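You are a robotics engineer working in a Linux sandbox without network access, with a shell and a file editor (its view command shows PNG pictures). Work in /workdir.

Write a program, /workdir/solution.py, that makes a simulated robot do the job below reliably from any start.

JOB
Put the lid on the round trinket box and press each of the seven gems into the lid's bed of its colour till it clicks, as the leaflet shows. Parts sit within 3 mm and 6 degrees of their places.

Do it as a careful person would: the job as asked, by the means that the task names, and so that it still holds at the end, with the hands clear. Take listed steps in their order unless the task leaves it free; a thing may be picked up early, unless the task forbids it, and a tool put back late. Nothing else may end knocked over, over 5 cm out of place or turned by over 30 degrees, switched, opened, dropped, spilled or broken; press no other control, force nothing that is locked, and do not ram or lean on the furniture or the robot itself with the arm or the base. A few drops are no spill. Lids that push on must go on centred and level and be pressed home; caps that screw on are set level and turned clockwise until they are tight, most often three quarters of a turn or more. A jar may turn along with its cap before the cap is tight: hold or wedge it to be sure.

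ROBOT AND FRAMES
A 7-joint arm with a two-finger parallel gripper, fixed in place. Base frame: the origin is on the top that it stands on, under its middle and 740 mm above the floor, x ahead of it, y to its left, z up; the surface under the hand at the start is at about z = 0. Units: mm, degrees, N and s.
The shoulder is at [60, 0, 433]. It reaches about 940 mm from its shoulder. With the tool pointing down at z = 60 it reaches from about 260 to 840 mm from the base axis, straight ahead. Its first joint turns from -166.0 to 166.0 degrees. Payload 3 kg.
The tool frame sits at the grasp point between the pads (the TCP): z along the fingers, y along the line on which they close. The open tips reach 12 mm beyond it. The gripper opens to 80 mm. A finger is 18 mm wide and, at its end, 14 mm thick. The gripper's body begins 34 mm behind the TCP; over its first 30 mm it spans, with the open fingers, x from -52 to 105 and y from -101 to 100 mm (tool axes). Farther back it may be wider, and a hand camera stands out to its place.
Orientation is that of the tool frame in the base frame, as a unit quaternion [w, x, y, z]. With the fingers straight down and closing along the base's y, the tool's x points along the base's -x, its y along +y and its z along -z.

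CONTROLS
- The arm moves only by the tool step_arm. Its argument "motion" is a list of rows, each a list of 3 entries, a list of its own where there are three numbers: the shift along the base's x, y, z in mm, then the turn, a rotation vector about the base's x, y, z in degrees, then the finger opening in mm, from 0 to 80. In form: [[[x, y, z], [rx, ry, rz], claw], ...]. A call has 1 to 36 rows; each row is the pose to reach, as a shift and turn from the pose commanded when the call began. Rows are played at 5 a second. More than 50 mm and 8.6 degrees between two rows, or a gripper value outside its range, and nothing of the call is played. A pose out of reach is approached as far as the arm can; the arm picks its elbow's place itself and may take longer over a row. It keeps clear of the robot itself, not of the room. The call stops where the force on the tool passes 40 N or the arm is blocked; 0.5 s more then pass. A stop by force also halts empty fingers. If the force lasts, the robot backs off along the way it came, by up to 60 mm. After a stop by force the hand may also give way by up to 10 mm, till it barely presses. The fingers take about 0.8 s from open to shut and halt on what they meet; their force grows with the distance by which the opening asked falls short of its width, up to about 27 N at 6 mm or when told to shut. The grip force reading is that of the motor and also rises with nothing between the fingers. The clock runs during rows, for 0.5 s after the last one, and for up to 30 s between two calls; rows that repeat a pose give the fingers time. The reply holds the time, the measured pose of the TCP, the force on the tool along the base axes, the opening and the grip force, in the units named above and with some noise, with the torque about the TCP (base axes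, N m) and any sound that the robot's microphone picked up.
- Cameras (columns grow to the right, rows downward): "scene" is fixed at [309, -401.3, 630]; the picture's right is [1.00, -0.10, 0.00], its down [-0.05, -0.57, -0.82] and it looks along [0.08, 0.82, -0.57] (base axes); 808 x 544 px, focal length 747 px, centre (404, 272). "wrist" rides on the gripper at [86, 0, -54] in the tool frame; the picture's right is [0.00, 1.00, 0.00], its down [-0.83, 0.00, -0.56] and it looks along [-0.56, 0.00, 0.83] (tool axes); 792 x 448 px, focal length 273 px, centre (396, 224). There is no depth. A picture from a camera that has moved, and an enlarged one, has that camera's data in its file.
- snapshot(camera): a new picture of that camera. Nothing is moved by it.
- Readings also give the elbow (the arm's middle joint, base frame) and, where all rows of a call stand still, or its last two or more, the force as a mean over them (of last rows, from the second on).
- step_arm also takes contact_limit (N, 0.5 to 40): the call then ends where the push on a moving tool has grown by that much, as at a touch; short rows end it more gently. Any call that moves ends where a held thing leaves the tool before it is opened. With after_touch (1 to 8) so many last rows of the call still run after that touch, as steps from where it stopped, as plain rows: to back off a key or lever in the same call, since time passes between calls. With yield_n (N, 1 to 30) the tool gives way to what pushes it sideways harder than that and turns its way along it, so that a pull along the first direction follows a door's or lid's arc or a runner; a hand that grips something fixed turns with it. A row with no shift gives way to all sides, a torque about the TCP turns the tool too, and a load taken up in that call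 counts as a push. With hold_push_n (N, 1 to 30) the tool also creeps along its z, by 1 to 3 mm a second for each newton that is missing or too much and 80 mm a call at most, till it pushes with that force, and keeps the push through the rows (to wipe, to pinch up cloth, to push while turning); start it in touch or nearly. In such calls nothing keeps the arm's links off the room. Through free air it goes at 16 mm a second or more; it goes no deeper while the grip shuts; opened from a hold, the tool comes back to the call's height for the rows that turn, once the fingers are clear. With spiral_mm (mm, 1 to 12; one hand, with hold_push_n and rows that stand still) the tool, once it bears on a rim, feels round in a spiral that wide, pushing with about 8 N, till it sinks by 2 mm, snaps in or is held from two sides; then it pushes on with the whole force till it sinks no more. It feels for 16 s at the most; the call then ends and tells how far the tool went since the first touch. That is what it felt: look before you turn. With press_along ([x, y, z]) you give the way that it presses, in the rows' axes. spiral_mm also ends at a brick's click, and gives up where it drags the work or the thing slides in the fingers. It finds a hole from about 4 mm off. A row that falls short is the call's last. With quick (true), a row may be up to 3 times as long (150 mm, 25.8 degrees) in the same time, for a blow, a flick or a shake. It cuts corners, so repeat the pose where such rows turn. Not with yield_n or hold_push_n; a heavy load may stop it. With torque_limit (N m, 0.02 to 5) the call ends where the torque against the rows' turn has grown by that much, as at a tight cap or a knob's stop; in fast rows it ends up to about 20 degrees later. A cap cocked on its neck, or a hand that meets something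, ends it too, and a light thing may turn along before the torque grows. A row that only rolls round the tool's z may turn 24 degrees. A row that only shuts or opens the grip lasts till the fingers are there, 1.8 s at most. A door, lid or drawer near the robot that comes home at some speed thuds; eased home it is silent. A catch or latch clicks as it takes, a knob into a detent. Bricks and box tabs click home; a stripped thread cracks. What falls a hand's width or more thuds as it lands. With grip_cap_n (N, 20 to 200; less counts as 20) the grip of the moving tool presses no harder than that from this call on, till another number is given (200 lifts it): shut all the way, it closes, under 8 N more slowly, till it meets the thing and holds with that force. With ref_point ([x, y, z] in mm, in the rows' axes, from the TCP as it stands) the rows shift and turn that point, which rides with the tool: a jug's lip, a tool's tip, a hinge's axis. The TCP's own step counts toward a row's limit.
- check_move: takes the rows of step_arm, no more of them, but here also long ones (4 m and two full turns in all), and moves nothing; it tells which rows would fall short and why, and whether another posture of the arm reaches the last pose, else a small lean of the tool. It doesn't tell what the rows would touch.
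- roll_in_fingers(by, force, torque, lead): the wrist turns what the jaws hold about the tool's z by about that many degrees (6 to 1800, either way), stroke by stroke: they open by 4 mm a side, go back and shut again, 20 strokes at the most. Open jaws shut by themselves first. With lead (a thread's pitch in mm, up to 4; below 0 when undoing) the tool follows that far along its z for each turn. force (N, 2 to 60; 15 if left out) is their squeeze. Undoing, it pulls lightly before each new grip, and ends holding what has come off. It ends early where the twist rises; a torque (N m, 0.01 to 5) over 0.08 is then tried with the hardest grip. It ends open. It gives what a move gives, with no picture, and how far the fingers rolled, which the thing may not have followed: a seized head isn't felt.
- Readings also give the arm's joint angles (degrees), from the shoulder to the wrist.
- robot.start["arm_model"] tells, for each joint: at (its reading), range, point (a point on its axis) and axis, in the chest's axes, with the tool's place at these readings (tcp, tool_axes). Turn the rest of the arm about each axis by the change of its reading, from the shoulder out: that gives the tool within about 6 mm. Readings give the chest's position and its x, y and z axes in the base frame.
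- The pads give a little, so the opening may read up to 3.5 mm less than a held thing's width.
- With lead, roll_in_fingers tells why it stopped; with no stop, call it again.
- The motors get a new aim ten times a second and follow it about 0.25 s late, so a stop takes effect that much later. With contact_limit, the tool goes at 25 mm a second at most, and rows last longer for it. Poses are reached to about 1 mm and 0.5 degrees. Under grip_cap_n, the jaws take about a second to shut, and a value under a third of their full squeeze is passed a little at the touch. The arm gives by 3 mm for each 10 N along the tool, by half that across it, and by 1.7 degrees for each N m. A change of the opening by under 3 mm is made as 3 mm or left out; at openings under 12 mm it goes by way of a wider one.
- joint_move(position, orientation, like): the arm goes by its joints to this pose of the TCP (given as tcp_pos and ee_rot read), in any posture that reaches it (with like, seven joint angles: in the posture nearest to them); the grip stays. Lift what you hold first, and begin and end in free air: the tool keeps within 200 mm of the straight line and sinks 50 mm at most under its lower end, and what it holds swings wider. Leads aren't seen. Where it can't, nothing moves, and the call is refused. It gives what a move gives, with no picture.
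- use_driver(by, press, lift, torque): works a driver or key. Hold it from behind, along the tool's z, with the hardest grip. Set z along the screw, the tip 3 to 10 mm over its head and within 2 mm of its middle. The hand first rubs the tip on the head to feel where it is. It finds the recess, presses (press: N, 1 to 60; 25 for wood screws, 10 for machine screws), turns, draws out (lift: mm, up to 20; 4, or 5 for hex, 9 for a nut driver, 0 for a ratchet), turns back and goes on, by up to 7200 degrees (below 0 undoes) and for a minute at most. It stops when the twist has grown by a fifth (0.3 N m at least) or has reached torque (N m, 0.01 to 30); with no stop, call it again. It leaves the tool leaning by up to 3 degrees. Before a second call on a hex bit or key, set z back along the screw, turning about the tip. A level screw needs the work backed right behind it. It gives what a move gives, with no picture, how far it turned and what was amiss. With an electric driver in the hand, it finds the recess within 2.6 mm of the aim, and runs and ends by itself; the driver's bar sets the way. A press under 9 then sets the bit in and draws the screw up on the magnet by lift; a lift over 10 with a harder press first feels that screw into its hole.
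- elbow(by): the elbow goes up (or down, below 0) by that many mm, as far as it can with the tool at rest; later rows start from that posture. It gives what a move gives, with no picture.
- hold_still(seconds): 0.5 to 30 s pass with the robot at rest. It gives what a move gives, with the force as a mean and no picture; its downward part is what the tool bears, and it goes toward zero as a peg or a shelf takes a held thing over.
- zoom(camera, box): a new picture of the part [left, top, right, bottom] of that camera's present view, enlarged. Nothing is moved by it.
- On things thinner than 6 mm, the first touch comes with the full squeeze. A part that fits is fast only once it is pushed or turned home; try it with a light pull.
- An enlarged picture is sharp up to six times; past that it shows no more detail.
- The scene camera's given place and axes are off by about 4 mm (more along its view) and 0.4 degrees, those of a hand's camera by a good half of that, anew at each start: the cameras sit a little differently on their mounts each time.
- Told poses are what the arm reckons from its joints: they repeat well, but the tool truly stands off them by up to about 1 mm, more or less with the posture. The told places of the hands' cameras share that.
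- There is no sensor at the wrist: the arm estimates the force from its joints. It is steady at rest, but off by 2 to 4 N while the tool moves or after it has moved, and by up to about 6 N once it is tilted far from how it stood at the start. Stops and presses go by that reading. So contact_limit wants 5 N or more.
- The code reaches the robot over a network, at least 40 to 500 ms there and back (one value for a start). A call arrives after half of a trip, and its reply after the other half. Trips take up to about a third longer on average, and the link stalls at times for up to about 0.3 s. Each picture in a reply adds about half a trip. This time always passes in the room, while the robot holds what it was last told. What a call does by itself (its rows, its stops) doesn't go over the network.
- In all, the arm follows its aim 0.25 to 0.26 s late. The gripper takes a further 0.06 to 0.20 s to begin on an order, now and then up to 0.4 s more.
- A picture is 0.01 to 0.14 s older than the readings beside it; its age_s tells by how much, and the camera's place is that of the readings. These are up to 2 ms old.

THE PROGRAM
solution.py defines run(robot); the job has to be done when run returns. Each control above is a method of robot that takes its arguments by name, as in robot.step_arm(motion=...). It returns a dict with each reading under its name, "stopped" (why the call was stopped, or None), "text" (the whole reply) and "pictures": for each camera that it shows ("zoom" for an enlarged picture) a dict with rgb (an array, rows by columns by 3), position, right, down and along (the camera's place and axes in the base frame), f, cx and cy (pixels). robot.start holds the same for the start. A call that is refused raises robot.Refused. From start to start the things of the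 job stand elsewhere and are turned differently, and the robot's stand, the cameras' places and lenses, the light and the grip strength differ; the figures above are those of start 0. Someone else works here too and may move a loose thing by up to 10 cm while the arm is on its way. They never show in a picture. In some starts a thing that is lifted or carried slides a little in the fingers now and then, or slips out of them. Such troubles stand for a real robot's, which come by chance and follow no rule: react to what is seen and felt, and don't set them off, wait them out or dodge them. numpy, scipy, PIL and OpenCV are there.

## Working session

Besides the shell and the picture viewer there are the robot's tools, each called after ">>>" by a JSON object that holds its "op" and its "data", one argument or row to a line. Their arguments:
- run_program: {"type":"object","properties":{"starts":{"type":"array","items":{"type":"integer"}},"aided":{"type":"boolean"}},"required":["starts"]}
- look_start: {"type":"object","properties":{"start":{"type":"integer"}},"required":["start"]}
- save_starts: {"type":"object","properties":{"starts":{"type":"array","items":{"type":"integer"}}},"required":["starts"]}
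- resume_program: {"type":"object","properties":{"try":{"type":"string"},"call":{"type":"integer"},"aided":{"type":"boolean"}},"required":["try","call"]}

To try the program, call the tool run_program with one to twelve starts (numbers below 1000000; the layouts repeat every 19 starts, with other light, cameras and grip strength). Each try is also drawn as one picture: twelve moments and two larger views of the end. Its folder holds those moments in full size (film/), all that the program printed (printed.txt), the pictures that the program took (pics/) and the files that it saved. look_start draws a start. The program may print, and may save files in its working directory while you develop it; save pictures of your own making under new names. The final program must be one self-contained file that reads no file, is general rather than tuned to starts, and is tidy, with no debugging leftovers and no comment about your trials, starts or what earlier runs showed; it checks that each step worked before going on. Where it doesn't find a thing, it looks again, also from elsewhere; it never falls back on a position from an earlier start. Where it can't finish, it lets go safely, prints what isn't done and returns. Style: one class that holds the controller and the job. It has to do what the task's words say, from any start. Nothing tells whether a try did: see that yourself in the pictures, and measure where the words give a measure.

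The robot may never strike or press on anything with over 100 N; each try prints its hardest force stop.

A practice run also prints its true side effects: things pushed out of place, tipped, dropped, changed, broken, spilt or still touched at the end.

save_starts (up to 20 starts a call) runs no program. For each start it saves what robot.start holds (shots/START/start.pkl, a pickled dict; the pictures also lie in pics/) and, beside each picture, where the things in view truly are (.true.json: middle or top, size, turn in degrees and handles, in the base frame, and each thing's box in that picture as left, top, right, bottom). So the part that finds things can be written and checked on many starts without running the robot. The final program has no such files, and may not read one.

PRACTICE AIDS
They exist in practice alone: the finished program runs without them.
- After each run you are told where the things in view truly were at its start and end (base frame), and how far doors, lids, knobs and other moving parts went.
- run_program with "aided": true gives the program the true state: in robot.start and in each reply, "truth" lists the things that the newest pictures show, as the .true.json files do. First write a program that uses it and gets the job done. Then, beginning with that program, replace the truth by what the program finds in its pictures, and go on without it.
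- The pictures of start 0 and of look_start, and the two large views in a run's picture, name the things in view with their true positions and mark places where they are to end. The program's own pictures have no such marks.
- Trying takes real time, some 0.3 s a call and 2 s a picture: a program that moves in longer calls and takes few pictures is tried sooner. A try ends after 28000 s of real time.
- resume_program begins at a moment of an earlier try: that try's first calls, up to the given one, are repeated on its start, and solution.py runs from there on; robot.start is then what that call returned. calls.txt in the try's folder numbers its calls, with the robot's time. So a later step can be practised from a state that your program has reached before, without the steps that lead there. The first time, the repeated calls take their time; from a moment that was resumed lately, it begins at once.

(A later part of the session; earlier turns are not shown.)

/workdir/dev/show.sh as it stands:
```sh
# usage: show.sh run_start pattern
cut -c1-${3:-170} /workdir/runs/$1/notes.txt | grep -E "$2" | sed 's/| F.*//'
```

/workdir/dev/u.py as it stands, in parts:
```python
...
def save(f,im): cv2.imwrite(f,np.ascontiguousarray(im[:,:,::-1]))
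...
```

>>> {"op": "run_program", "data": {
  "starts": [200,201,202,203,204,205,206,207,208,209,210,211]
}}

```text
start 200: the program ran to its end; ended at 549 s after 274 calls; force stops 0; side effects: none; picture: runs/038_start200/film.png
truly, at the start (base frame, mm): round trinket box middle [219.0, -381.0, 25.0], turned -92.0 degrees; trinket box lid middle [208.0, -200.0, 26.0], turned -89.0 degrees; red teardrop gem middle [148.0, -673.0, 14.0], turned -25.0 degrees; orange teardrop gem middle [91.0, -625.0, 9.0], turned -97.0 degrees; yellow teardrop gem middle [151.0, -552.0, 14.0], turned 120.0 degrees; green teardrop gem middle [282.0, -519.0, 14.0], turned 70.0 degrees; blue teardrop gem middle [150.0, -596.0, 14.0], turned 15.0 degrees; purple teardrop gem middle [228.0, -638.0, 14.0], turned -71.0 degrees; round pink gem middle [101.0, -554.0, 10.0], turned 89.0 degrees; gem board middle [200.0, -595.0, 3.0], turned -90.0 degrees; jewelled box leaflet middle [442.0, -370.0, 133.0], turned -93.0 degrees
truly, at the end (base frame, mm): round trinket box middle [220.0, -382.0, 25.0], turned -92.0 degrees; trinket box lid middle [219.0, -382.0, 63.0], turned -88.0 degrees; red teardrop gem middle [261.0, -380.0, 64.0], turned -87.0 degrees; orange teardrop gem middle [243.0, -418.0, 64.0], turned -88.0 degrees; yellow teardrop gem middle [198.0, -420.0, 64.0], turned -89.0 degrees; green teardrop gem middle [177.0, -384.0, 64.0], turned -89.0 degrees; blue teardrop gem middle [195.0, -346.0, 64.0], turned -88.0 degrees; purple teardrop gem middle [241.0, -344.0, 64.0], turned -89.0 degrees; round pink gem middle [219.0, -382.0, 86.0], turned 90.0 degrees; jewelled box leaflet middle [442.0, -370.0, 133.0], turned -93.0 degrees; gem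 board middle [200.0, -595.0, 3.0], turned -90.0 degrees; lid board middle [208.0, -200.0, 3.0], turned -89.0 degrees
The lid is on and all seven gems are in their beds.

start 201: the program ran to its end; ended at 567 s after 308 calls; force stops 0; side effects: none; picture: runs/038_start201/film.png
truly, at the start (base frame, mm): round trinket box middle [293.0, 421.0, 25.0], turned 45.0 degrees; trinket box lid middle [142.0, 284.0, 26.0], turned 34.0 degrees; red teardrop gem middle [482.0, 623.0, 12.0], turned -52.0 degrees; orange teardrop gem middle [413.0, 695.0, 8.0], turned 25.0 degrees; yellow teardrop gem middle [408.0, 510.0, 14.0], turned -142.0 degrees; green teardrop gem middle [415.0, 572.0, 14.0], turned 39.0 degrees; blue teardrop gem middle [291.0, 568.0, 8.0], turned 60.0 degrees; purple teardrop gem middle [545.0, 539.0, 8.0], turned 23.0 degrees; round pink gem middle [438.0, 492.0, 14.0], turned -15.0 degrees; gem board middle [421.0, 562.0, 3.0], turned 45.0 degrees
truly, at the end (base frame, mm): round trinket box middle [294.0, 421.0, 25.0], turned 45.0 degrees; trinket box lid middle [293.0, 421.0, 63.0], turned 44.0 degrees; red teardrop gem middle [264.0, 451.0, 64.0], turned 44.0 degrees; orange teardrop gem middle [304.0, 463.0, 64.0], turned 43.0 degrees; yellow teardrop gem middle [336.0, 430.0, 64.0], turned 44.0 degrees; green teardrop gem middle [322.0, 390.0, 64.0], turned 44.0 degrees; blue teardrop gem middle [282.0, 378.0, 64.0], turned 43.0 degrees; purple teardrop gem middle [250.0, 411.0, 64.0], turned 43.0 degrees; round pink gem middle [293.0, 421.0, 86.0], turned -14.0 degrees; jewelled box leaflet middle [89.0, 601.0, 133.0], turned 51.0 degrees; gem board middle [420.0, 564.0, 3.0], turned 45.0 degrees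; lid board middle [142.0, 284.0, 3.0], turned 34.0 degrees
The lid is on and all seven gems are in their beds.

start 202: the program ran to its end; ended at 405 s after 219 calls; force stops 0; side effects: none; picture: runs/038_start202/film.png
truly, at the start (base frame, mm): round trinket box middle [448.0, 182.0, 25.0], turned 3.0 degrees; trinket box lid middle [223.0, 141.0, 26.0], turned 18.0 degrees; red teardrop gem middle [691.0, 61.0, 14.0], turned -20.0 degrees; orange teardrop gem middle [603.0, 103.0, 14.0], turned -177.0 degrees; yellow teardrop gem middle [632.0, 236.0, 14.0], turned -14.0 degrees; green teardrop gem middle [644.0, 188.0, 14.0], turned -12.0 degrees; blue teardrop gem middle [622.0, 51.0, 8.0], turned 114.0 degrees; purple teardrop gem middle [586.0, 166.0, 14.0], turned -158.0 degrees; round pink gem middle [733.0, 110.0, 11.0], turned 85.0 degrees; gem board middle [645.0, 150.0, 3.0], turned 0.0 degrees; lid board middle [223.0, 141.0, 3.0], turned 18.0 degrees
truly, at the end (base frame, mm): round trinket box middle [449.0, 182.0, 25.0], turned 3.0 degrees; trinket box lid middle [448.0, 182.0, 63.0], turned 0.0 degrees; red teardrop gem middle [448.0, 225.0, 64.0], turned -1.0 degrees; orange teardrop gem middle [485.0, 205.0, 64.0], turned 0.0 degrees; yellow teardrop gem middle [485.0, 159.0, 64.0], turned 0.0 degrees; green teardrop gem middle [448.0, 140.0, 64.0], turned 0.0 degrees; blue teardrop gem middle [411.0, 160.0, 64.0], turned 0.0 degrees; purple teardrop gem middle [411.0, 205.0, 64.0], turned -1.0 degrees; round pink gem middle [448.0, 182.0, 86.0], turned 77.0 degrees; gem board middle [643.0, 150.0, 3.0], turned 0.0 degrees; jewelled box leaflet middle [450.0, 407.0, 133.0], turned -4.0 degrees; lid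 board middle [223.0, 141.0, 3.0], turned 18.0 degrees
The lid is on and all seven gems are in their beds.

start 203: the program ran to its end; ended at 476 s after 249 calls; force stops 0; side effects: none; picture: runs/038_start203/film.png
truly, at the start (base frame, mm): round trinket box middle [190.0, -355.0, 25.0], turned -90.0 degrees; trinket box lid middle [205.0, -156.0, 26.0], turned -96.0 degrees; red teardrop gem middle [141.0, -585.0, 14.0], turned 58.0 degrees; orange teardrop gem middle [96.0, -506.0, 8.0], turned -118.0 degrees; yellow teardrop gem middle [262.0, -585.0, 14.0], turned 24.0 degrees; green teardrop gem middle [143.0, -635.0, 11.0], turned 162.0 degrees; blue teardrop gem middle [169.0, -512.0, 14.0], turned 126.0 degrees; purple teardrop gem middle [284.0, -481.0, 14.0], turned -147.0 degrees; round pink gem middle [237.0, -502.0, 14.0], turned -84.0 degrees; gem board middle [200.0, -545.0, 3.0], turned -90.0 degrees
truly, at the end (base frame, mm): round trinket box middle [190.0, -355.0, 25.0], turned -90.0 degrees; trinket box lid middle [190.0, -356.0, 63.0], turned -89.0 degrees; red teardrop gem middle [232.0, -355.0, 64.0], turned -90.0 degrees; orange teardrop gem middle [213.0, -393.0, 64.0], turned -89.0 degrees; yellow teardrop gem middle [167.0, -393.0, 64.0], turned -90.0 degrees; green teardrop gem middle [148.0, -356.0, 64.0], turned -89.0 degrees; blue teardrop gem middle [167.0, -319.0, 64.0], turned -89.0 degrees; purple teardrop gem middle [212.0, -318.0, 64.0], turned -90.0 degrees; round pink gem middle [190.0, -356.0, 86.0], turned -82.0 degrees; jewelled box leaflet middle [466.0, -384.0, 133.0], turned -97.0 degrees; gem board middle [200.0, -545.0, 3.0], turned -90.0 degrees; lid board middle [205.0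, -156.0, 3.0], turned -96.0 degrees
The lid is on and all seven gems are in their beds.

start 204: the program ran to its end; ended at 491 s after 264 calls; force stops 0; side effects: none; picture: runs/038_start204/film.png
truly, at the start (base frame, mm): round trinket box middle [130.0, -442.0, 25.0], turned -79.0 degrees; trinket box lid middle [102.0, -235.0, 26.0], turned -103.0 degrees; red teardrop gem middle [29.0, -698.0, 14.0], turned -44.0 degrees; orange teardrop gem middle [111.0, -718.0, 14.0], turned -173.0 degrees; yellow teardrop gem middle [48.0, -599.0, 14.0], turned 165.0 degrees; green teardrop gem middle [24.0, -640.0, 14.0], turned 47.0 degrees; blue teardrop gem middle [168.0, -556.0, 11.0], turned -168.0 degrees; purple teardrop gem middle [190.0, -723.0, 14.0], turned -94.0 degrees; round pink gem middle [68.0, -716.0, 14.0], turned 179.0 degrees; jewelled box leaflet middle [355.0, -406.0, 133.0], turned -95.0 degrees; gem board middle [100.0, -645.0, 3.0], turned -90.0 degrees; lid board middle [102.0, -235.0, 3.0], turned -103.0 degrees
truly, at the end (base frame, mm): round trinket box middle [130.0, -442.0, 25.0], turned -79.0 degrees; trinket box lid middle [129.0, -442.0, 63.0], turned -89.0 degrees; red teardrop gem middle [171.0, -441.0, 64.0], turned -89.0 degrees; orange teardrop gem middle [153.0, -478.0, 64.0], turned -89.0 degrees; yellow teardrop gem middle [107.0, -479.0, 64.0], turned -90.0 degrees; green teardrop gem middle [87.0, -442.0, 64.0], turned -88.0 degrees; blue teardrop gem middle [106.0, -405.0, 64.0], turned -89.0 degrees; purple teardrop gem middle [152.0, -404.0, 64.0], turned -89.0 degrees; round pink gem middle [129.0, -442.0, 86.0], turned 179.0 degrees; jewelled box leaflet middle [355.0, -406.0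, 133.0], turned -95.0 degrees; gem board middle [100.0, -645.0, 3.0], turned -90.0 degrees; lid board middle [102.0, -235.0, 3.0], turned -103.0 degrees
The lid is on and all seven gems are in their beds.

start 205: the program ran to its end; ended at 508 s after 250 calls; force stops 0; side effects: none; picture: runs/038_start205/film.png
truly, at the start (base frame, mm): round trinket box middle [90.0, -505.0, 25.0], turned -90.0 degrees; trinket box lid middle [103.0, -285.0, 26.0], turned -109.0 degrees; red teardrop gem middle [41.0, -665.0, 14.0], turned -32.0 degrees; orange teardrop gem middle [57.0, -743.0, 14.0], turned 106.0 degrees; yellow teardrop gem middle [105.0, -713.0, 14.0], turned -102.0 degrees; green teardrop gem middle [197.0, -673.0, 12.0], turned -92.0 degrees; blue teardrop gem middle [187.0, -781.0, 11.0], turned 18.0 degrees; purple teardrop gem middle [186.0, -730.0, 14.0], turned 55.0 degrees; round pink gem middle [86.0, -670.0, 14.0], turned 5.0 degrees; jewelled box leaflet middle [340.0, -523.0, 133.0], turned -87.0 degrees; lid board middle [103.0, -285.0, 3.0], turned -109.0 degrees; gem board middle [100.0, -695.0, 3.0], turned -90.0 degrees
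truly, at the end (base frame, mm): round trinket box middle [90.0, -506.0, 25.0], turned -90.0 degrees; trinket box lid middle [90.0, -506.0, 63.0], turned -91.0 degrees; red teardrop gem middle [132.0, -507.0, 64.0], turned -91.0 degrees; orange teardrop gem middle [112.0, -544.0, 64.0], turned -91.0 degrees; yellow teardrop gem middle [67.0, -543.0, 64.0], turned -91.0 degrees; green teardrop gem middle [48.0, -505.0, 64.0], turned -91.0 degrees; blue teardrop gem middle [68.0, -469.0, 64.0], turned -90.0 degrees; purple teardrop gem middle [114.0, -470.0, 64.0], turned -91.0 degrees; round pink gem middle [90.0, -506.0, 86.0], turned 4.0 degrees; jewelled box leaflet middle [340.0, -523.0, 133.0], turned -87.0 degrees; gem board middle [100.0, -695.0, 3.0], turned -90.0 degrees; lid board middle [103.0, -285.0, 3.0], turned -109.0 degrees
The lid is on and all seven gems are in their beds.

start 206: the program ran to its end; ended at 1154 s after 612 calls; force stops 0; side effects: none; picture: runs/038_start206/film.png
truly, at the start (base frame, mm): round trinket box middle [190.0, -405.0, 25.0], turned -90.0 degrees; trinket box lid middle [200.0, -174.0, 26.0], turned -101.0 degrees; red teardrop gem middle [63.0, -686.0, 8.0], turned 143.0 degrees; orange teardrop gem middle [226.0, -595.0, 14.0], turned 156.0 degrees; yellow teardrop gem middle [169.0, -605.0, 14.0], turned -7.0 degrees; green teardrop gem middle [296.0, -542.0, 12.0], turned 53.0 degrees; blue teardrop gem middle [147.0, -641.0, 14.0], turned 92.0 degrees; purple teardrop gem middle [252.0, -674.0, 14.0], turned -58.0 degrees; round pink gem middle [299.0, -610.0, 10.0], turned -17.0 degrees; gem board middle [200.0, -595.0, 3.0], turned -90.0 degrees; jewelled box leaflet middle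 [467.0, -441.0, 133.0], turned -90.0 degrees; lid board middle [200.0, -174.0, 3.0], turned -101.0 degrees
truly, at the end (base frame, mm): round trinket box middle [190.0, -406.0, 25.0], turned -90.0 degrees; trinket box lid middle [190.0, -406.0, 63.0], turned -89.0 degrees; red teardrop gem middle [232.0, -406.0, 64.0], turned -89.0 degrees; orange teardrop gem middle [214.0, -443.0, 64.0], turned -90.0 degrees; yellow teardrop gem middle [168.0, -444.0, 64.0], turned -89.0 degrees; green teardrop gem middle [148.0, -407.0, 64.0], turned -90.0 degrees; blue teardrop gem middle [167.0, -369.0, 64.0], turned -90.0 degrees; purple teardrop gem middle [212.0, -369.0, 64.0], turned -89.0 degrees; round pink gem middle [190.0, -406.0, 86.0], turned -93.0 degrees; gem board middle [200.0, -595.0, 3.0], turned -90.0 degrees; jewelled box leaflet middle [467.0, -441.0, 133.0], turned -90.0 degrees; lid board middle [200.0, -174.0, 3.0], turned -101.0 degrees
The lid is on and all seven gems are in their beds.

start 207: the program ran to its end; ended at 518 s after 248 calls; force stops 0; side effects: none; picture: runs/038_start207/film.png
truly, at the start (base frame, mm): round trinket box middle [126.0, -437.0, 25.0], turned -80.0 degrees; trinket box lid middle [106.0, -226.0, 26.0], turned -80.0 degrees; red teardrop gem middle [3.0, -623.0, 8.0], turned 164.0 degrees; orange teardrop gem middle [205.0, -575.0, 8.0], turned 109.0 degrees; yellow teardrop gem middle [49.0, -601.0, 14.0], turned 27.0 degrees; green teardrop gem middle [169.0, -645.0, 14.0], turned -60.0 degrees; blue teardrop gem middle [144.0, -718.0, 14.0], turned 162.0 degrees; purple teardrop gem middle [59.0, -694.0, 14.0], turned 152.0 degrees; round pink gem middle [104.0, -649.0, 14.0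], turned 167.0 degrees; lid board middle [106.0, -226.0, 3.0], turned -80.0 degrees; jewelled box leaflet middle [347.0, -442.0, 133.0], turned -93.0 degrees; gem board middle [100.0, -645.0, 3.0], turned -90.0 degrees
truly, at the end (base frame, mm): round trinket box middle [127.0, -438.0, 25.0], turned -80.0 degrees; trinket box lid middle [126.0, -437.0, 63.0], turned -90.0 degrees; red teardrop gem middle [169.0, -437.0, 64.0], turned -90.0 degrees; orange teardrop gem middle [149.0, -474.0, 64.0], turned -90.0 degrees; yellow teardrop gem middle [103.0, -474.0, 64.0], turned -90.0 degrees; green teardrop gem middle [84.0, -437.0, 64.0], turned -91.0 degrees; blue teardrop gem middle [104.0, -400.0, 64.0], turned -89.0 degrees; purple teardrop gem middle [149.0, -400.0, 64.0], turned -90.0 degrees; round pink gem middle [126.0, -437.0, 86.0], turned 167.0 degrees; jewelled box leaflet middle [347.0, -442.0, 133.0], turned -93.0 degrees; gem board middle [100.0, -645.0, 3.0], turned -90.0 degrees; lid board middle [106.0, -226.0, 3.0], turned -80.0 degrees
The lid is on and all seven gems are in their beds.

start 208: the program ran to its end; ended at 589 s after 286 calls; force stops 0; side effects: none; picture: runs/038_start208/film.png
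truly, at the start (base frame, mm): round trinket box middle [223.0, 491.0, 25.0], turned 45.0 degrees; trinket box lid middle [46.0, 336.0, 26.0], turned 47.0 degrees; red teardrop gem middle [234.0, 611.0, 7.0], turned -18.0 degrees; orange teardrop gem middle [332.0, 582.0, 14.0], turned 128.0 degrees; yellow teardrop gem middle [419.0, 660.0, 14.0], turned -148.0 degrees; green teardrop gem middle [422.0, 600.0, 14.0], turned -142.0 degrees; blue teardrop gem middle [291.0, 612.0, 14.0], turned 179.0 degrees; purple teardrop gem middle [277.0, 716.0, 8.0], turned -150.0 degrees; round pink gem middle [383.0, 679.0, 14.0], turned 131.0 degrees; lid board middle [46.0, 336.0, 3.0], turned 47.0 degrees; jewelled box leaflet middle [61.0, 714.0, 133.0], turned 38.0 degrees; gem board middle [350.0, 633.0, 3.0], turned 45.0 degrees
truly, at the end (base frame, mm): round trinket box middle [227.0, 481.0, 25.0], turned 44.0 degrees; trinket box lid middle [226.0, 480.0, 63.0], turned 46.0 degrees; red teardrop gem middle [196.0, 509.0, 64.0], turned 46.0 degrees; orange teardrop gem middle [235.0, 523.0, 64.0], turned 46.0 degrees; yellow teardrop gem middle [269.0, 491.0, 64.0], turned 47.0 degrees; green teardrop gem middle [257.0, 451.0, 64.0], turned 47.0 degrees; blue teardrop gem middle [217.0, 437.0, 64.0], turned 47.0 degrees; purple teardrop gem middle [184.0, 469.0, 64.0], turned 46.0 degrees; round pink gem middle [226.0, 480.0, 86.0], turned 132.0 degrees; jewelled box leaflet middle [61.0, 714.0, 133.0], turned 38.0 degrees; gem board middle [350.0, 633.0, 3.0], turned 45.0 degrees; lid board middle [46.0, 336.0, 3.0], turned 47.0 degrees
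The lid is on and all seven gems are in their beds.

start 209: the program ran to its end; ended at 606 s after 319 calls; force stops 0; side effects: none; picture: runs/038_start209/film.png
truly, at the start (base frame, mm): round trinket box middle [364.0, 350.0, 25.0], turned 45.0 degrees; trinket box lid middle [208.0, 197.0, 26.0], turned 50.0 degrees; red teardrop gem middle [375.0, 476.0, 9.0], turned 2.0 degrees; orange teardrop gem middle [554.0, 481.0, 14.0], turned 164.0 degrees; yellow teardrop gem middle [527.0, 528.0, 14.0], turned 165.0 degrees; green teardrop gem middle [440.0, 456.0, 14.0], turned 138.0 degrees; blue teardrop gem middle [543.0, 419.0, 14.0], turned -180.0 degrees; purple teardrop gem middle [386.0, 528.0, 8.0], turned 45.0 degrees; round pink gem middle [468.0, 612.0, 9.0], turned 42.0 degrees; jewelled box leaflet middle [149.0, 505.0, 133.0], turned 38.0 degrees; gem board middle [491.0, 492.0, 3.0], turned 45.0 degrees; lid board middle [208.0, 197.0, 3.0], turned 50.0 degrees
truly, at the end (base frame, mm): round trinket box middle [366.0, 351.0, 25.0], turned 46.0 degrees; trinket box lid middle [366.0, 352.0, 63.0], turned 45.0 degrees; red teardrop gem middle [336.0, 381.0, 64.0], turned 45.0 degrees; orange teardrop gem middle [376.0, 394.0, 64.0], turned 44.0 degrees; yellow teardrop gem middle [408.0, 362.0, 64.0], turned 45.0 degrees; green teardrop gem middle [396.0, 322.0, 64.0], turned 44.0 degrees; blue teardrop gem middle [356.0, 309.0, 64.0], turned 45.0 degrees; purple teardrop gem middle [323.0, 341.0, 64.0], turned 45.0 degrees; round pink gem middle [366.0, 352.0, 86.0], turned 150.0 degrees; jewelled box leaflet middle [149.0, 505.0, 133.0], turned 38.0 degrees; gem board middle [492.0, 490.0, 3.0], turned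 45.0 degrees; lid board middle [208.0, 197.0, 3.0], turned 50.0 degrees
The lid is on and all seven gems are in their beds.

start 210: the program ran to its end; ended at 531 s after 271 calls; force stops 0; side effects: none; picture: runs/038_start210/film.png
truly, at the start (base frame, mm): round trinket box middle [190.0, -455.0, 25.0], turned -90.0 degrees; trinket box lid middle [208.0, -245.0, 26.0], turned -72.0 degrees; red teardrop gem middle [136.0, -716.0, 14.0], turned -109.0 degrees; orange teardrop gem middle [201.0, -594.0, 14.0], turned -30.0 degrees; yellow teardrop gem middle [239.0, -687.0, 14.0], turned 158.0 degrees; green teardrop gem middle [200.0, -642.0, 14.0], turned -42.0 degrees; blue teardrop gem middle [310.0, -589.0, 8.0], turned -50.0 degrees; purple teardrop gem middle [136.0, -605.0, 14.0], turned 10.0 degrees; round pink gem middle [255.0, -741.0, 9.0], turned 170.0 degrees; gem board middle [200.0, -645.0, 3.0], turned -90.0 degrees; jewelled box leaflet middle [436.0, -442.0, 133.0], turned -91.0 degrees; lid board middle [208.0, -245.0, 3.0], turned -72.0 degrees
truly, at the end (base frame, mm): round trinket box middle [190.0, -455.0, 25.0], turned -90.0 degrees; trinket box lid middle [190.0, -455.0, 63.0], turned -88.0 degrees; red teardrop gem middle [232.0, -453.0, 64.0], turned -88.0 degrees; orange teardrop gem middle [214.0, -491.0, 64.0], turned -88.0 degrees; yellow teardrop gem middle [168.0, -493.0, 64.0], turned -90.0 degrees; green teardrop gem middle [148.0, -456.0, 64.0], turned -89.0 degrees; blue teardrop gem middle [166.0, -418.0, 64.0], turned -89.0 degrees; purple teardrop gem middle [212.0, -417.0, 64.0], turned -91.0 degrees; round pink gem middle [190.0, -455.0, 86.0], turned -47.0 degrees; jewelled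 box leaflet middle [436.0, -442.0, 133.0], turned -91.0 degrees; gem board middle [200.0, -645.0, 3.0], turned -90.0 degrees; lid board middle [208.0, -245.0, 3.0], turned -72.0 degrees
The lid is on and all seven gems are in their beds.

start 211: the program ran to its end; ended at 618 s after 302 calls; force stops 0; side effects: none; picture: runs/038_start211/film.png
truly, at the start (base frame, mm): round trinket box middle [190.0, -405.0, 25.0], turned -90.0 degrees; trinket box lid middle [192.0, -208.0, 26.0], turned -96.0 degrees; red teardrop gem middle [255.0, -595.0, 14.0], turned -90.0 degrees; orange teardrop gem middle [201.0, -544.0, 14.0], turned -30.0 degrees; yellow teardrop gem middle [183.0, -648.0, 14.0], turned 104.0 degrees; green teardrop gem middle [115.0, -551.0, 14.0], turned -156.0 degrees; blue teardrop gem middle [284.0, -508.0, 11.0], turned -163.0 degrees; purple teardrop gem middle [242.0, -662.0, 14.0], turned -17.0 degrees; round pink gem middle [118.0, -634.0, 14.0], turned 41.0 degrees; lid board middle [192.0, -208.0, 3.0], turned -96.0 degrees; jewelled box leaflet middle [482.0, -394.0, 133.0], turned -85.0 degrees; gem board middle [200.0, -595.0, 3.0], turned -90.0 degrees
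truly, at the end (base frame, mm): round trinket box middle [190.0, -406.0, 25.0], turned -90.0 degrees; trinket box lid middle [189.0, -405.0, 63.0], turned -90.0 degrees; red teardrop gem middle [232.0, -405.0, 64.0], turned -91.0 degrees; orange teardrop gem middle [212.0, -443.0, 64.0], turned -91.0 degrees; yellow teardrop gem middle [166.0, -442.0, 64.0], turned -91.0 degrees; green teardrop gem middle [147.0, -405.0, 64.0], turned -91.0 degrees; blue teardrop gem middle [167.0, -368.0, 64.0], turned -90.0 degrees; purple teardrop gem middle [212.0, -368.0, 64.0], turned -91.0 degrees; round pink gem middle [189.0, -405.0, 86.0], turned 42.0 degrees; jewelled box leaflet middle [482.0, -394.0, 133.0], turned -85.0 degrees; gem board middle [200.0, -595.0, 3.0], turned -90.0 degrees; lid board middle [192.0, -208.0, 3.0], turned -96.0 degrees
The lid is on and all seven gems are in their beds.
```

View /workdir/runs/038_start208/film.png

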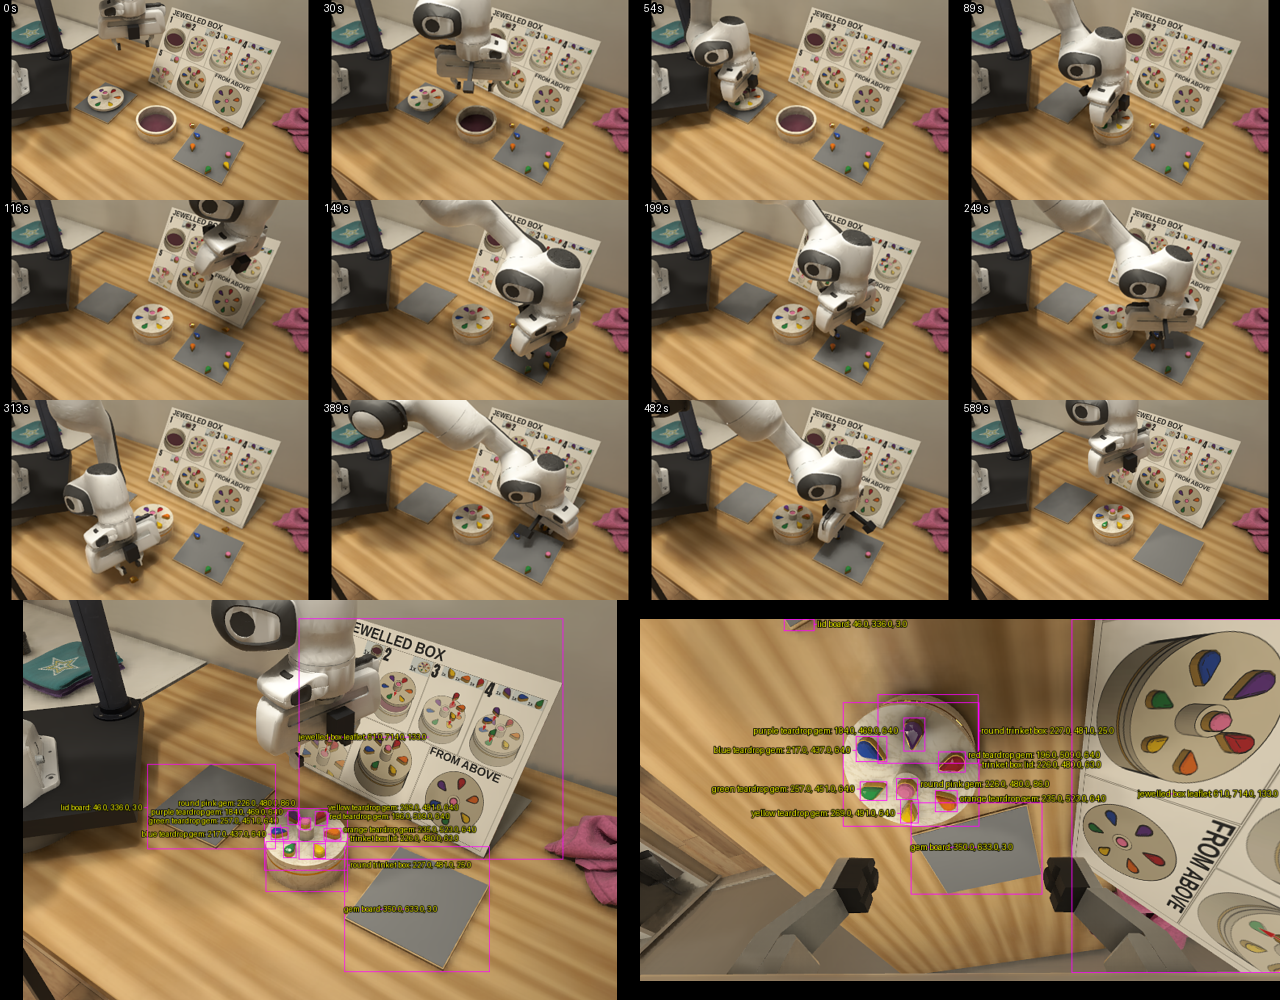

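View /workdir/runs/038_start206/film.png

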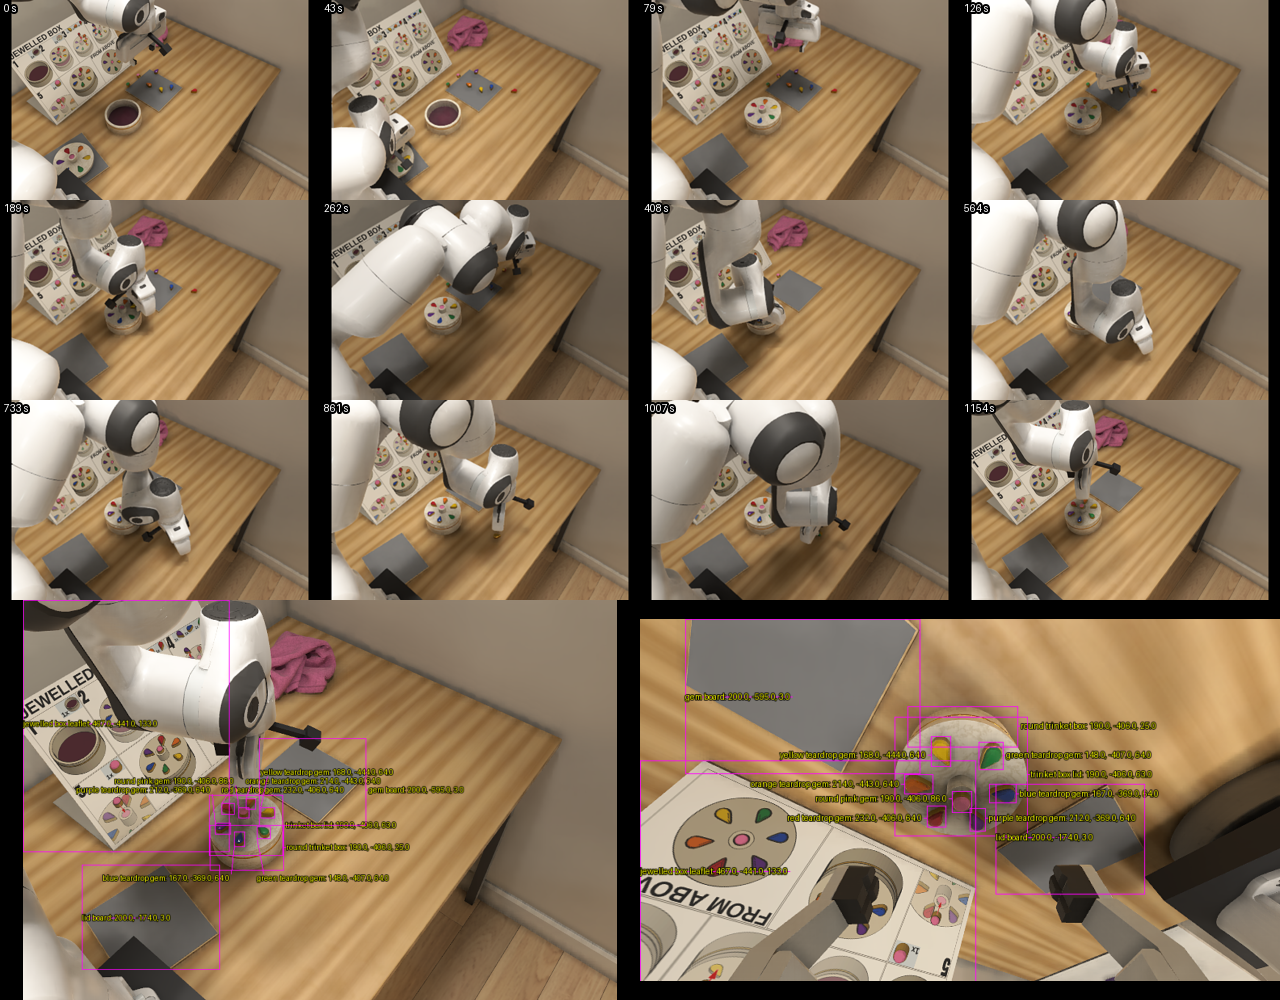

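```bash
cd /workdir; ls runs/038_start208 | head; ls runs/038_start208/pics | wc -l; head -70 runs/038_start208/calls.txt | cut -c1-100 | paste - - - | column -t | cut -c1-200
```

```text
calls.txt
film
film.png
pics
printed.txt
solution.py
162bash: column: command not found
```

```bash
cd /workdir; head -5 runs/038_start206/calls.txt; ls runs/038_start206/pics | grep png | wc -l; ls runs/038_start206/pics | grep png | tr '\n' ' ' | cut -c1-3000; echo; cat dev/x_common.py | head -80; cat dev/sum.sh
```

```text
1 1.6 s step_arm
2 3.4 s step_arm
3 3.4 s snapshot
4 8.3 s step_arm
5 10.1 s step_arm
171
000_scene.png 000_wrist.png 003_wrist.png 007_wrist.png 010_zoom.png 012_zoom.png 015_zoom.png 017_zoom.png 020_zoom.png 022_zoom.png 026_zoom.png 034_zoom.png 035_zoom.png 047_zoom.png 051_zoom.png 053_zoom.png 056_zoom.png 058_zoom.png 061_zoom.png 063_zoom.png 066_zoom.png 068_zoom.png 071_zoom.png 073_zoom.png 076_zoom.png 078_zoom.png 081_zoom.png 083_zoom.png 086_zoom.png 088_zoom.png 090_zoom.png 093_zoom.png 095_zoom.png 097_zoom.png 100_zoom.png 102_zoom.png 104_zoom.png 107_zoom.png 109_zoom.png 112_zoom.png 119_zoom.png 120_zoom.png 129_zoom.png 136_zoom.png 137_zoom.png 146_zoom.png 157_zoom.png 159_zoom.png 161_zoom.png 164_zoom.png 166_zoom.png 168_zoom.png 170_zoom.png 173_zoom.png 176_zoom.png 178_zoom.png 190_zoom.png 192_zoom.png 194_zoom.png 196_zoom.png 207_zoom.png 210_zoom.png 212_zoom.png 214_zoom.png 221_zoom.png 222_zoom.png 230_zoom.png 237_zoom.png 238_zoom.png 247_zoom.png 254_zoom.png 255_zoom.png 265_zoom.png 276_zoom.png 278_zoom.png 280_zoom.png 282_zoom.png 292_zoom.png 294_zoom.png 296_zoom.png 300_zoom.png 309_zoom.png 311_zoom.png 313_zoom.png 315_zoom.png 318_zoom.png 320_zoom.png 322_zoom.png 324_zoom.png 326_zoom.png 328_zoom.png 339_zoom.png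 341_zoom.png 343_zoom.png 346_zoom.png 357_zoom.png 359_zoom.png 361_zoom.png 364_zoom.png 375_zoom.png 377_zoom.png 379_zoom.png 383_zoom.png 393_zoom.png 395_zoom.png 397_zoom.png 401_zoom.png 411_zoom.png 413_zoom.png 415_zoom.png 419_zoom.png 429_zoom.png 431_zoom.png 433_zoom.png 436_zoom.png 447_zoom.png 449_zoom.png 451_zoom.png 454_zoom.png 466_zoom.png 468_zoom.png 470_zoom.png 473_zoom.png 484_zoom.png 486_zoom.png 488_zoom.png 491_zoom.png 501_zoom.png 503_zoom.png 506_zoom.png 509_zoom.png 519_zoom.png 521_zoom.png 523_zoom.png 526_zoom.png 537_zoom.png 539_zoom.png 541_zoom.png 544_zoom.png 554_zoom.png 557_zoom.png 559_zoom.png 561_zoom.png 563_zoom.png 565_zoom.png 567_zoom.png 569_zoom.png 571_zoom.png 574_zoom.png 585_zoom.png 587_zoom.png 589_zoom.png 591_zoom.png 601_zoom.png 603_zoom.png 605_zoom.png 607_zoom.png 614_zoom.png 615_zoom.png 623_zoom.png 634_zoom.png 636_zoom.png 638_zoom.png 640_zoom.png 647_zoom.png 648_zoom.png 657_zoom.png 660_zoom.png 662_zoom.png 665_zoom.png 668_zoom.png 


import pickle, time, json
_OUT=[]
def _note(j,*a):
    r=j.reading
    if not _OUT: _OUT.append(open('notes.txt','w'))
    print(f"[{r['time_s']:.0f} #{getattr(j.robot,'n',0)}]",*a,'| F',np.round(r.get('mean force',r['force'])).astype(int).tolist(),'w',r['grip_width'],(r['stopped'] or '')[:50],r.get('heard',''),flush=True,file=_OUT[0])
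JewelBox.note=_note
def desc(c,G):
    return f"{c} {apply(G,shape_of(c)['middle']).round(1)} tilt {angle_between(G[:3,2],UP):.0f} low {apply(G,shape_of(c)['skin'])[:,2].min():.1f}"
def dump(j,name):
    d={k:v for k,v in j.__dict__.items() if k not in('robot','overviews') and not callable(v)}
    d['overviews']=[{k:v[k] for k in ('rgb','f','centre','camera','tool','blockers')} for v in j.overviews]
    pickle.dump(d,open(name,'wb'))
JewelBox.dump=dump
class Logged:
    def __init__(s,robot,limit=2200,hook=None): s.r=robot; s.start=robot.start; s.Refused=robot.Refused; s.n=0; s.f=open('log.txt','w'); s.limit=limit; s.hook=hook; s.truth={}
    def raw(s,name,**k):
        r=getattr(s.r,name)(**k); s.n+=1
        a={x:(y if x!='motion' else (len(y),np.round(y[-1][0]).tolist(),np.round(y[-1][1]).tolist(),y[-1][2])) for x,y in k.items()}
        for t in r.get('truth') or []:
            if 'centre' in t:
                v=(t['centre'],t.get('yaw'),t.get('tilt'))
                if s.truth.get(t['name'])!=v: print('   TRUTH',t['name'],*v,file=s.f)
                s.truth[t['name']]=v
        if 'tcp_pos' in r and name not in('zoom','snapshot'):
            w,x,y,z=r['ee_rot']; T=pose(r['tcp_pos'],Rotation.from_quat([x,y,z,w]).as_matrix())
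            print(s.n,r['time_s'],name,a,'->',r['tcp_pos'],'pol',JewelBox.polar(T)[[0,1,3,4,5]].round().astype(int).tolist(),'q',np.round(r['joint angles']).astype(int).tolist(),'w',r['grip_width'],'F',r['force'],(r['stopped'] or '')[:60],'REACH' if 'out of reach' in r['text'] else '',r.get('heard',''),file=s.f,flush=True)
            if r['time_s']>s.limit: raise KeyError('too long')
        else: print(s.n,name,file=s.f)
        return r
    def __getattr__(s,name):
        def call(**k):
            return (s.hook and name=='step_arm' and s.hook(s,k)) or s.raw(name,**k)
        return call
def guarded(f):
    import traceback
    try: f()
    except Exception as e:
        t=traceback.extract_tb(e.__traceback__); print('EXC',repr(e)[:150],[(x.name,x.lineno) for x in t[1:9]])
def run(robot):
    guarded(JewelBox(Logged(robot)).run)
# usage: sum.sh run_prefix
cd /workdir
for d in runs/$1_start*; do r=${d#runs/}; echo "== $r: holds $(grep -c ' == ' $d/notes.txt) lid looks $(grep -c 'lid at' $d/notes.txt) t $(tail -1 $d/notes.txt | cut -d' ' -f1) $(tail -1 $d/printed.txt | cut -c1-90)"; sh dev/show.sh $r "left the tool|missed|stroke [0-9]|[0-9] None|in hand 0\.[0-4]|confirm_... 0\.[0-4]|confirm_gem [a-z]+ 0\.[0-4]|press touch|reach|its limit" 120; grep "TRUTH.*leaflet" $d/log.txt | sed -n '1p;$p' | uniq | awk 'NR==1{a=$0} NR==2{print a; print}'; done
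```

```bash
cd /workdir; head -62 runs/038_start208/calls.txt | cut -c1-60 | paste - - - ; ls runs/038_start208/pics | grep png | head -30 | tr '\n' ' '
```

```text
1 1.6 s step_arm	2 6.6 s step_arm	3 8.9 s step_arm
4 9.1 s snapshot	5 14.2 s step_arm	6 16.1 s step_arm
7 16.3 s snapshot	8 23.1 s step_arm	9 23.3 s zoom
10 26.2 s step_arm	11 26.4 s zoom	12 30.0 s step_arm
13 30.3 s zoom	14 33.0 s step_arm	15 33.2 s zoom
16 36.4 s step_arm	17 37.4 s elbow	18 37.6 s zoom
19 42.6 s step_arm	20 44.1 s step_arm	21 44.4 s zoom
22 46.6 s step_arm	23 48.5 s step_arm	24 48.8 s zoom
25 51.5 s step_arm	26 53.2 s step_arm	27 54.3 s step_arm
28 56.7 s step_arm	29 60.2 s step_arm	30 60.5 s zoom
31 60.9 s zoom	32 63.1 s step_arm	33 65.6 s step_arm
34 83.1 s step_arm	35 85.4 s step_arm	36 87.7 s step_arm
37 88.9 s step_arm	38 91.5 s step_arm	39 93.2 s step_arm
40 95.7 s step_arm	41 96.0 s zoom	42 101.0 s step_arm
43 102.5 s step_arm	44 103.8 s elbow	45 104.0 s zoom
46 108.1 s step_arm	47 108.3 s zoom	48 112.6 s step_arm
49 112.8 s zoom	50 116.0 s step_arm	51 116.3 s zoom
52 119.5 s step_arm	53 119.8 s zoom	54 124.3 s step_arm
55 124.5 s zoom	56 129.4 s step_arm	57 130.9 s elbow
58 131.1 s zoom	59 134.3 s step_arm	60 134.5 s zoom
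61 139.2 s step_arm	62 139.4 s zoom	
000_scene.png 000_wrist.png 005_wrist.png 009_wrist.png 012_zoom.png 014_zoom.png 017_zoom.png 019_zoom.png 023_zoom.png 027_zoom.png 031_zoom.png 039_zoom.png 040_zoom.png 054_zoom.png 059_zoom.png 062_zoom.png 064_zoom.png 067_zoom.png 069_zoom.png 072_zoom.png 076_zoom.png 078_zoom.png 081_zoom.png 084_zoom.png 087_zoom.png 089_zoom.png 092_zoom.png 095_zoom.png 098_zoom.png 101_zoom.png 
```

```bash
cd /workdir; cat > dev/sheet.py <<'E'
import sys,glob,os
from PIL import Image, ImageDraw
d,lo,hi,out=sys.argv[1],int(sys.argv[2]),int(sys.argv[3]),sys.argv[4]
cols=int(sys.argv[5]) if len(sys.argv)>5 else 8
fs=[f for f in sorted(glob.glob(d+'/pics/*.png')) if lo<=int(os.path.basename(f).split('_')[0])<=hi]
w=1600//cols; h=w*448//792
S=Image.new('RGB',(w*cols,h*((len(fs)+cols-1)//cols)))
for i,f in enumerate(fs):
    im=Image.open(f).convert('RGB').resize((w,h)); ImageDraw.Draw(im).text((2,2),os.path.basename(f)[:3],fill=(255,255,0)); S.paste(im,(w*(i%cols),h*(i//cols)))
S.save(out)
E
python dev/sheet.py runs/038_start206 105 700 /tmp/s206.png 10; python dev/sheet.py runs/038_start208 10 62 /tmp/s208.png 4
```

```text
(no output)
```

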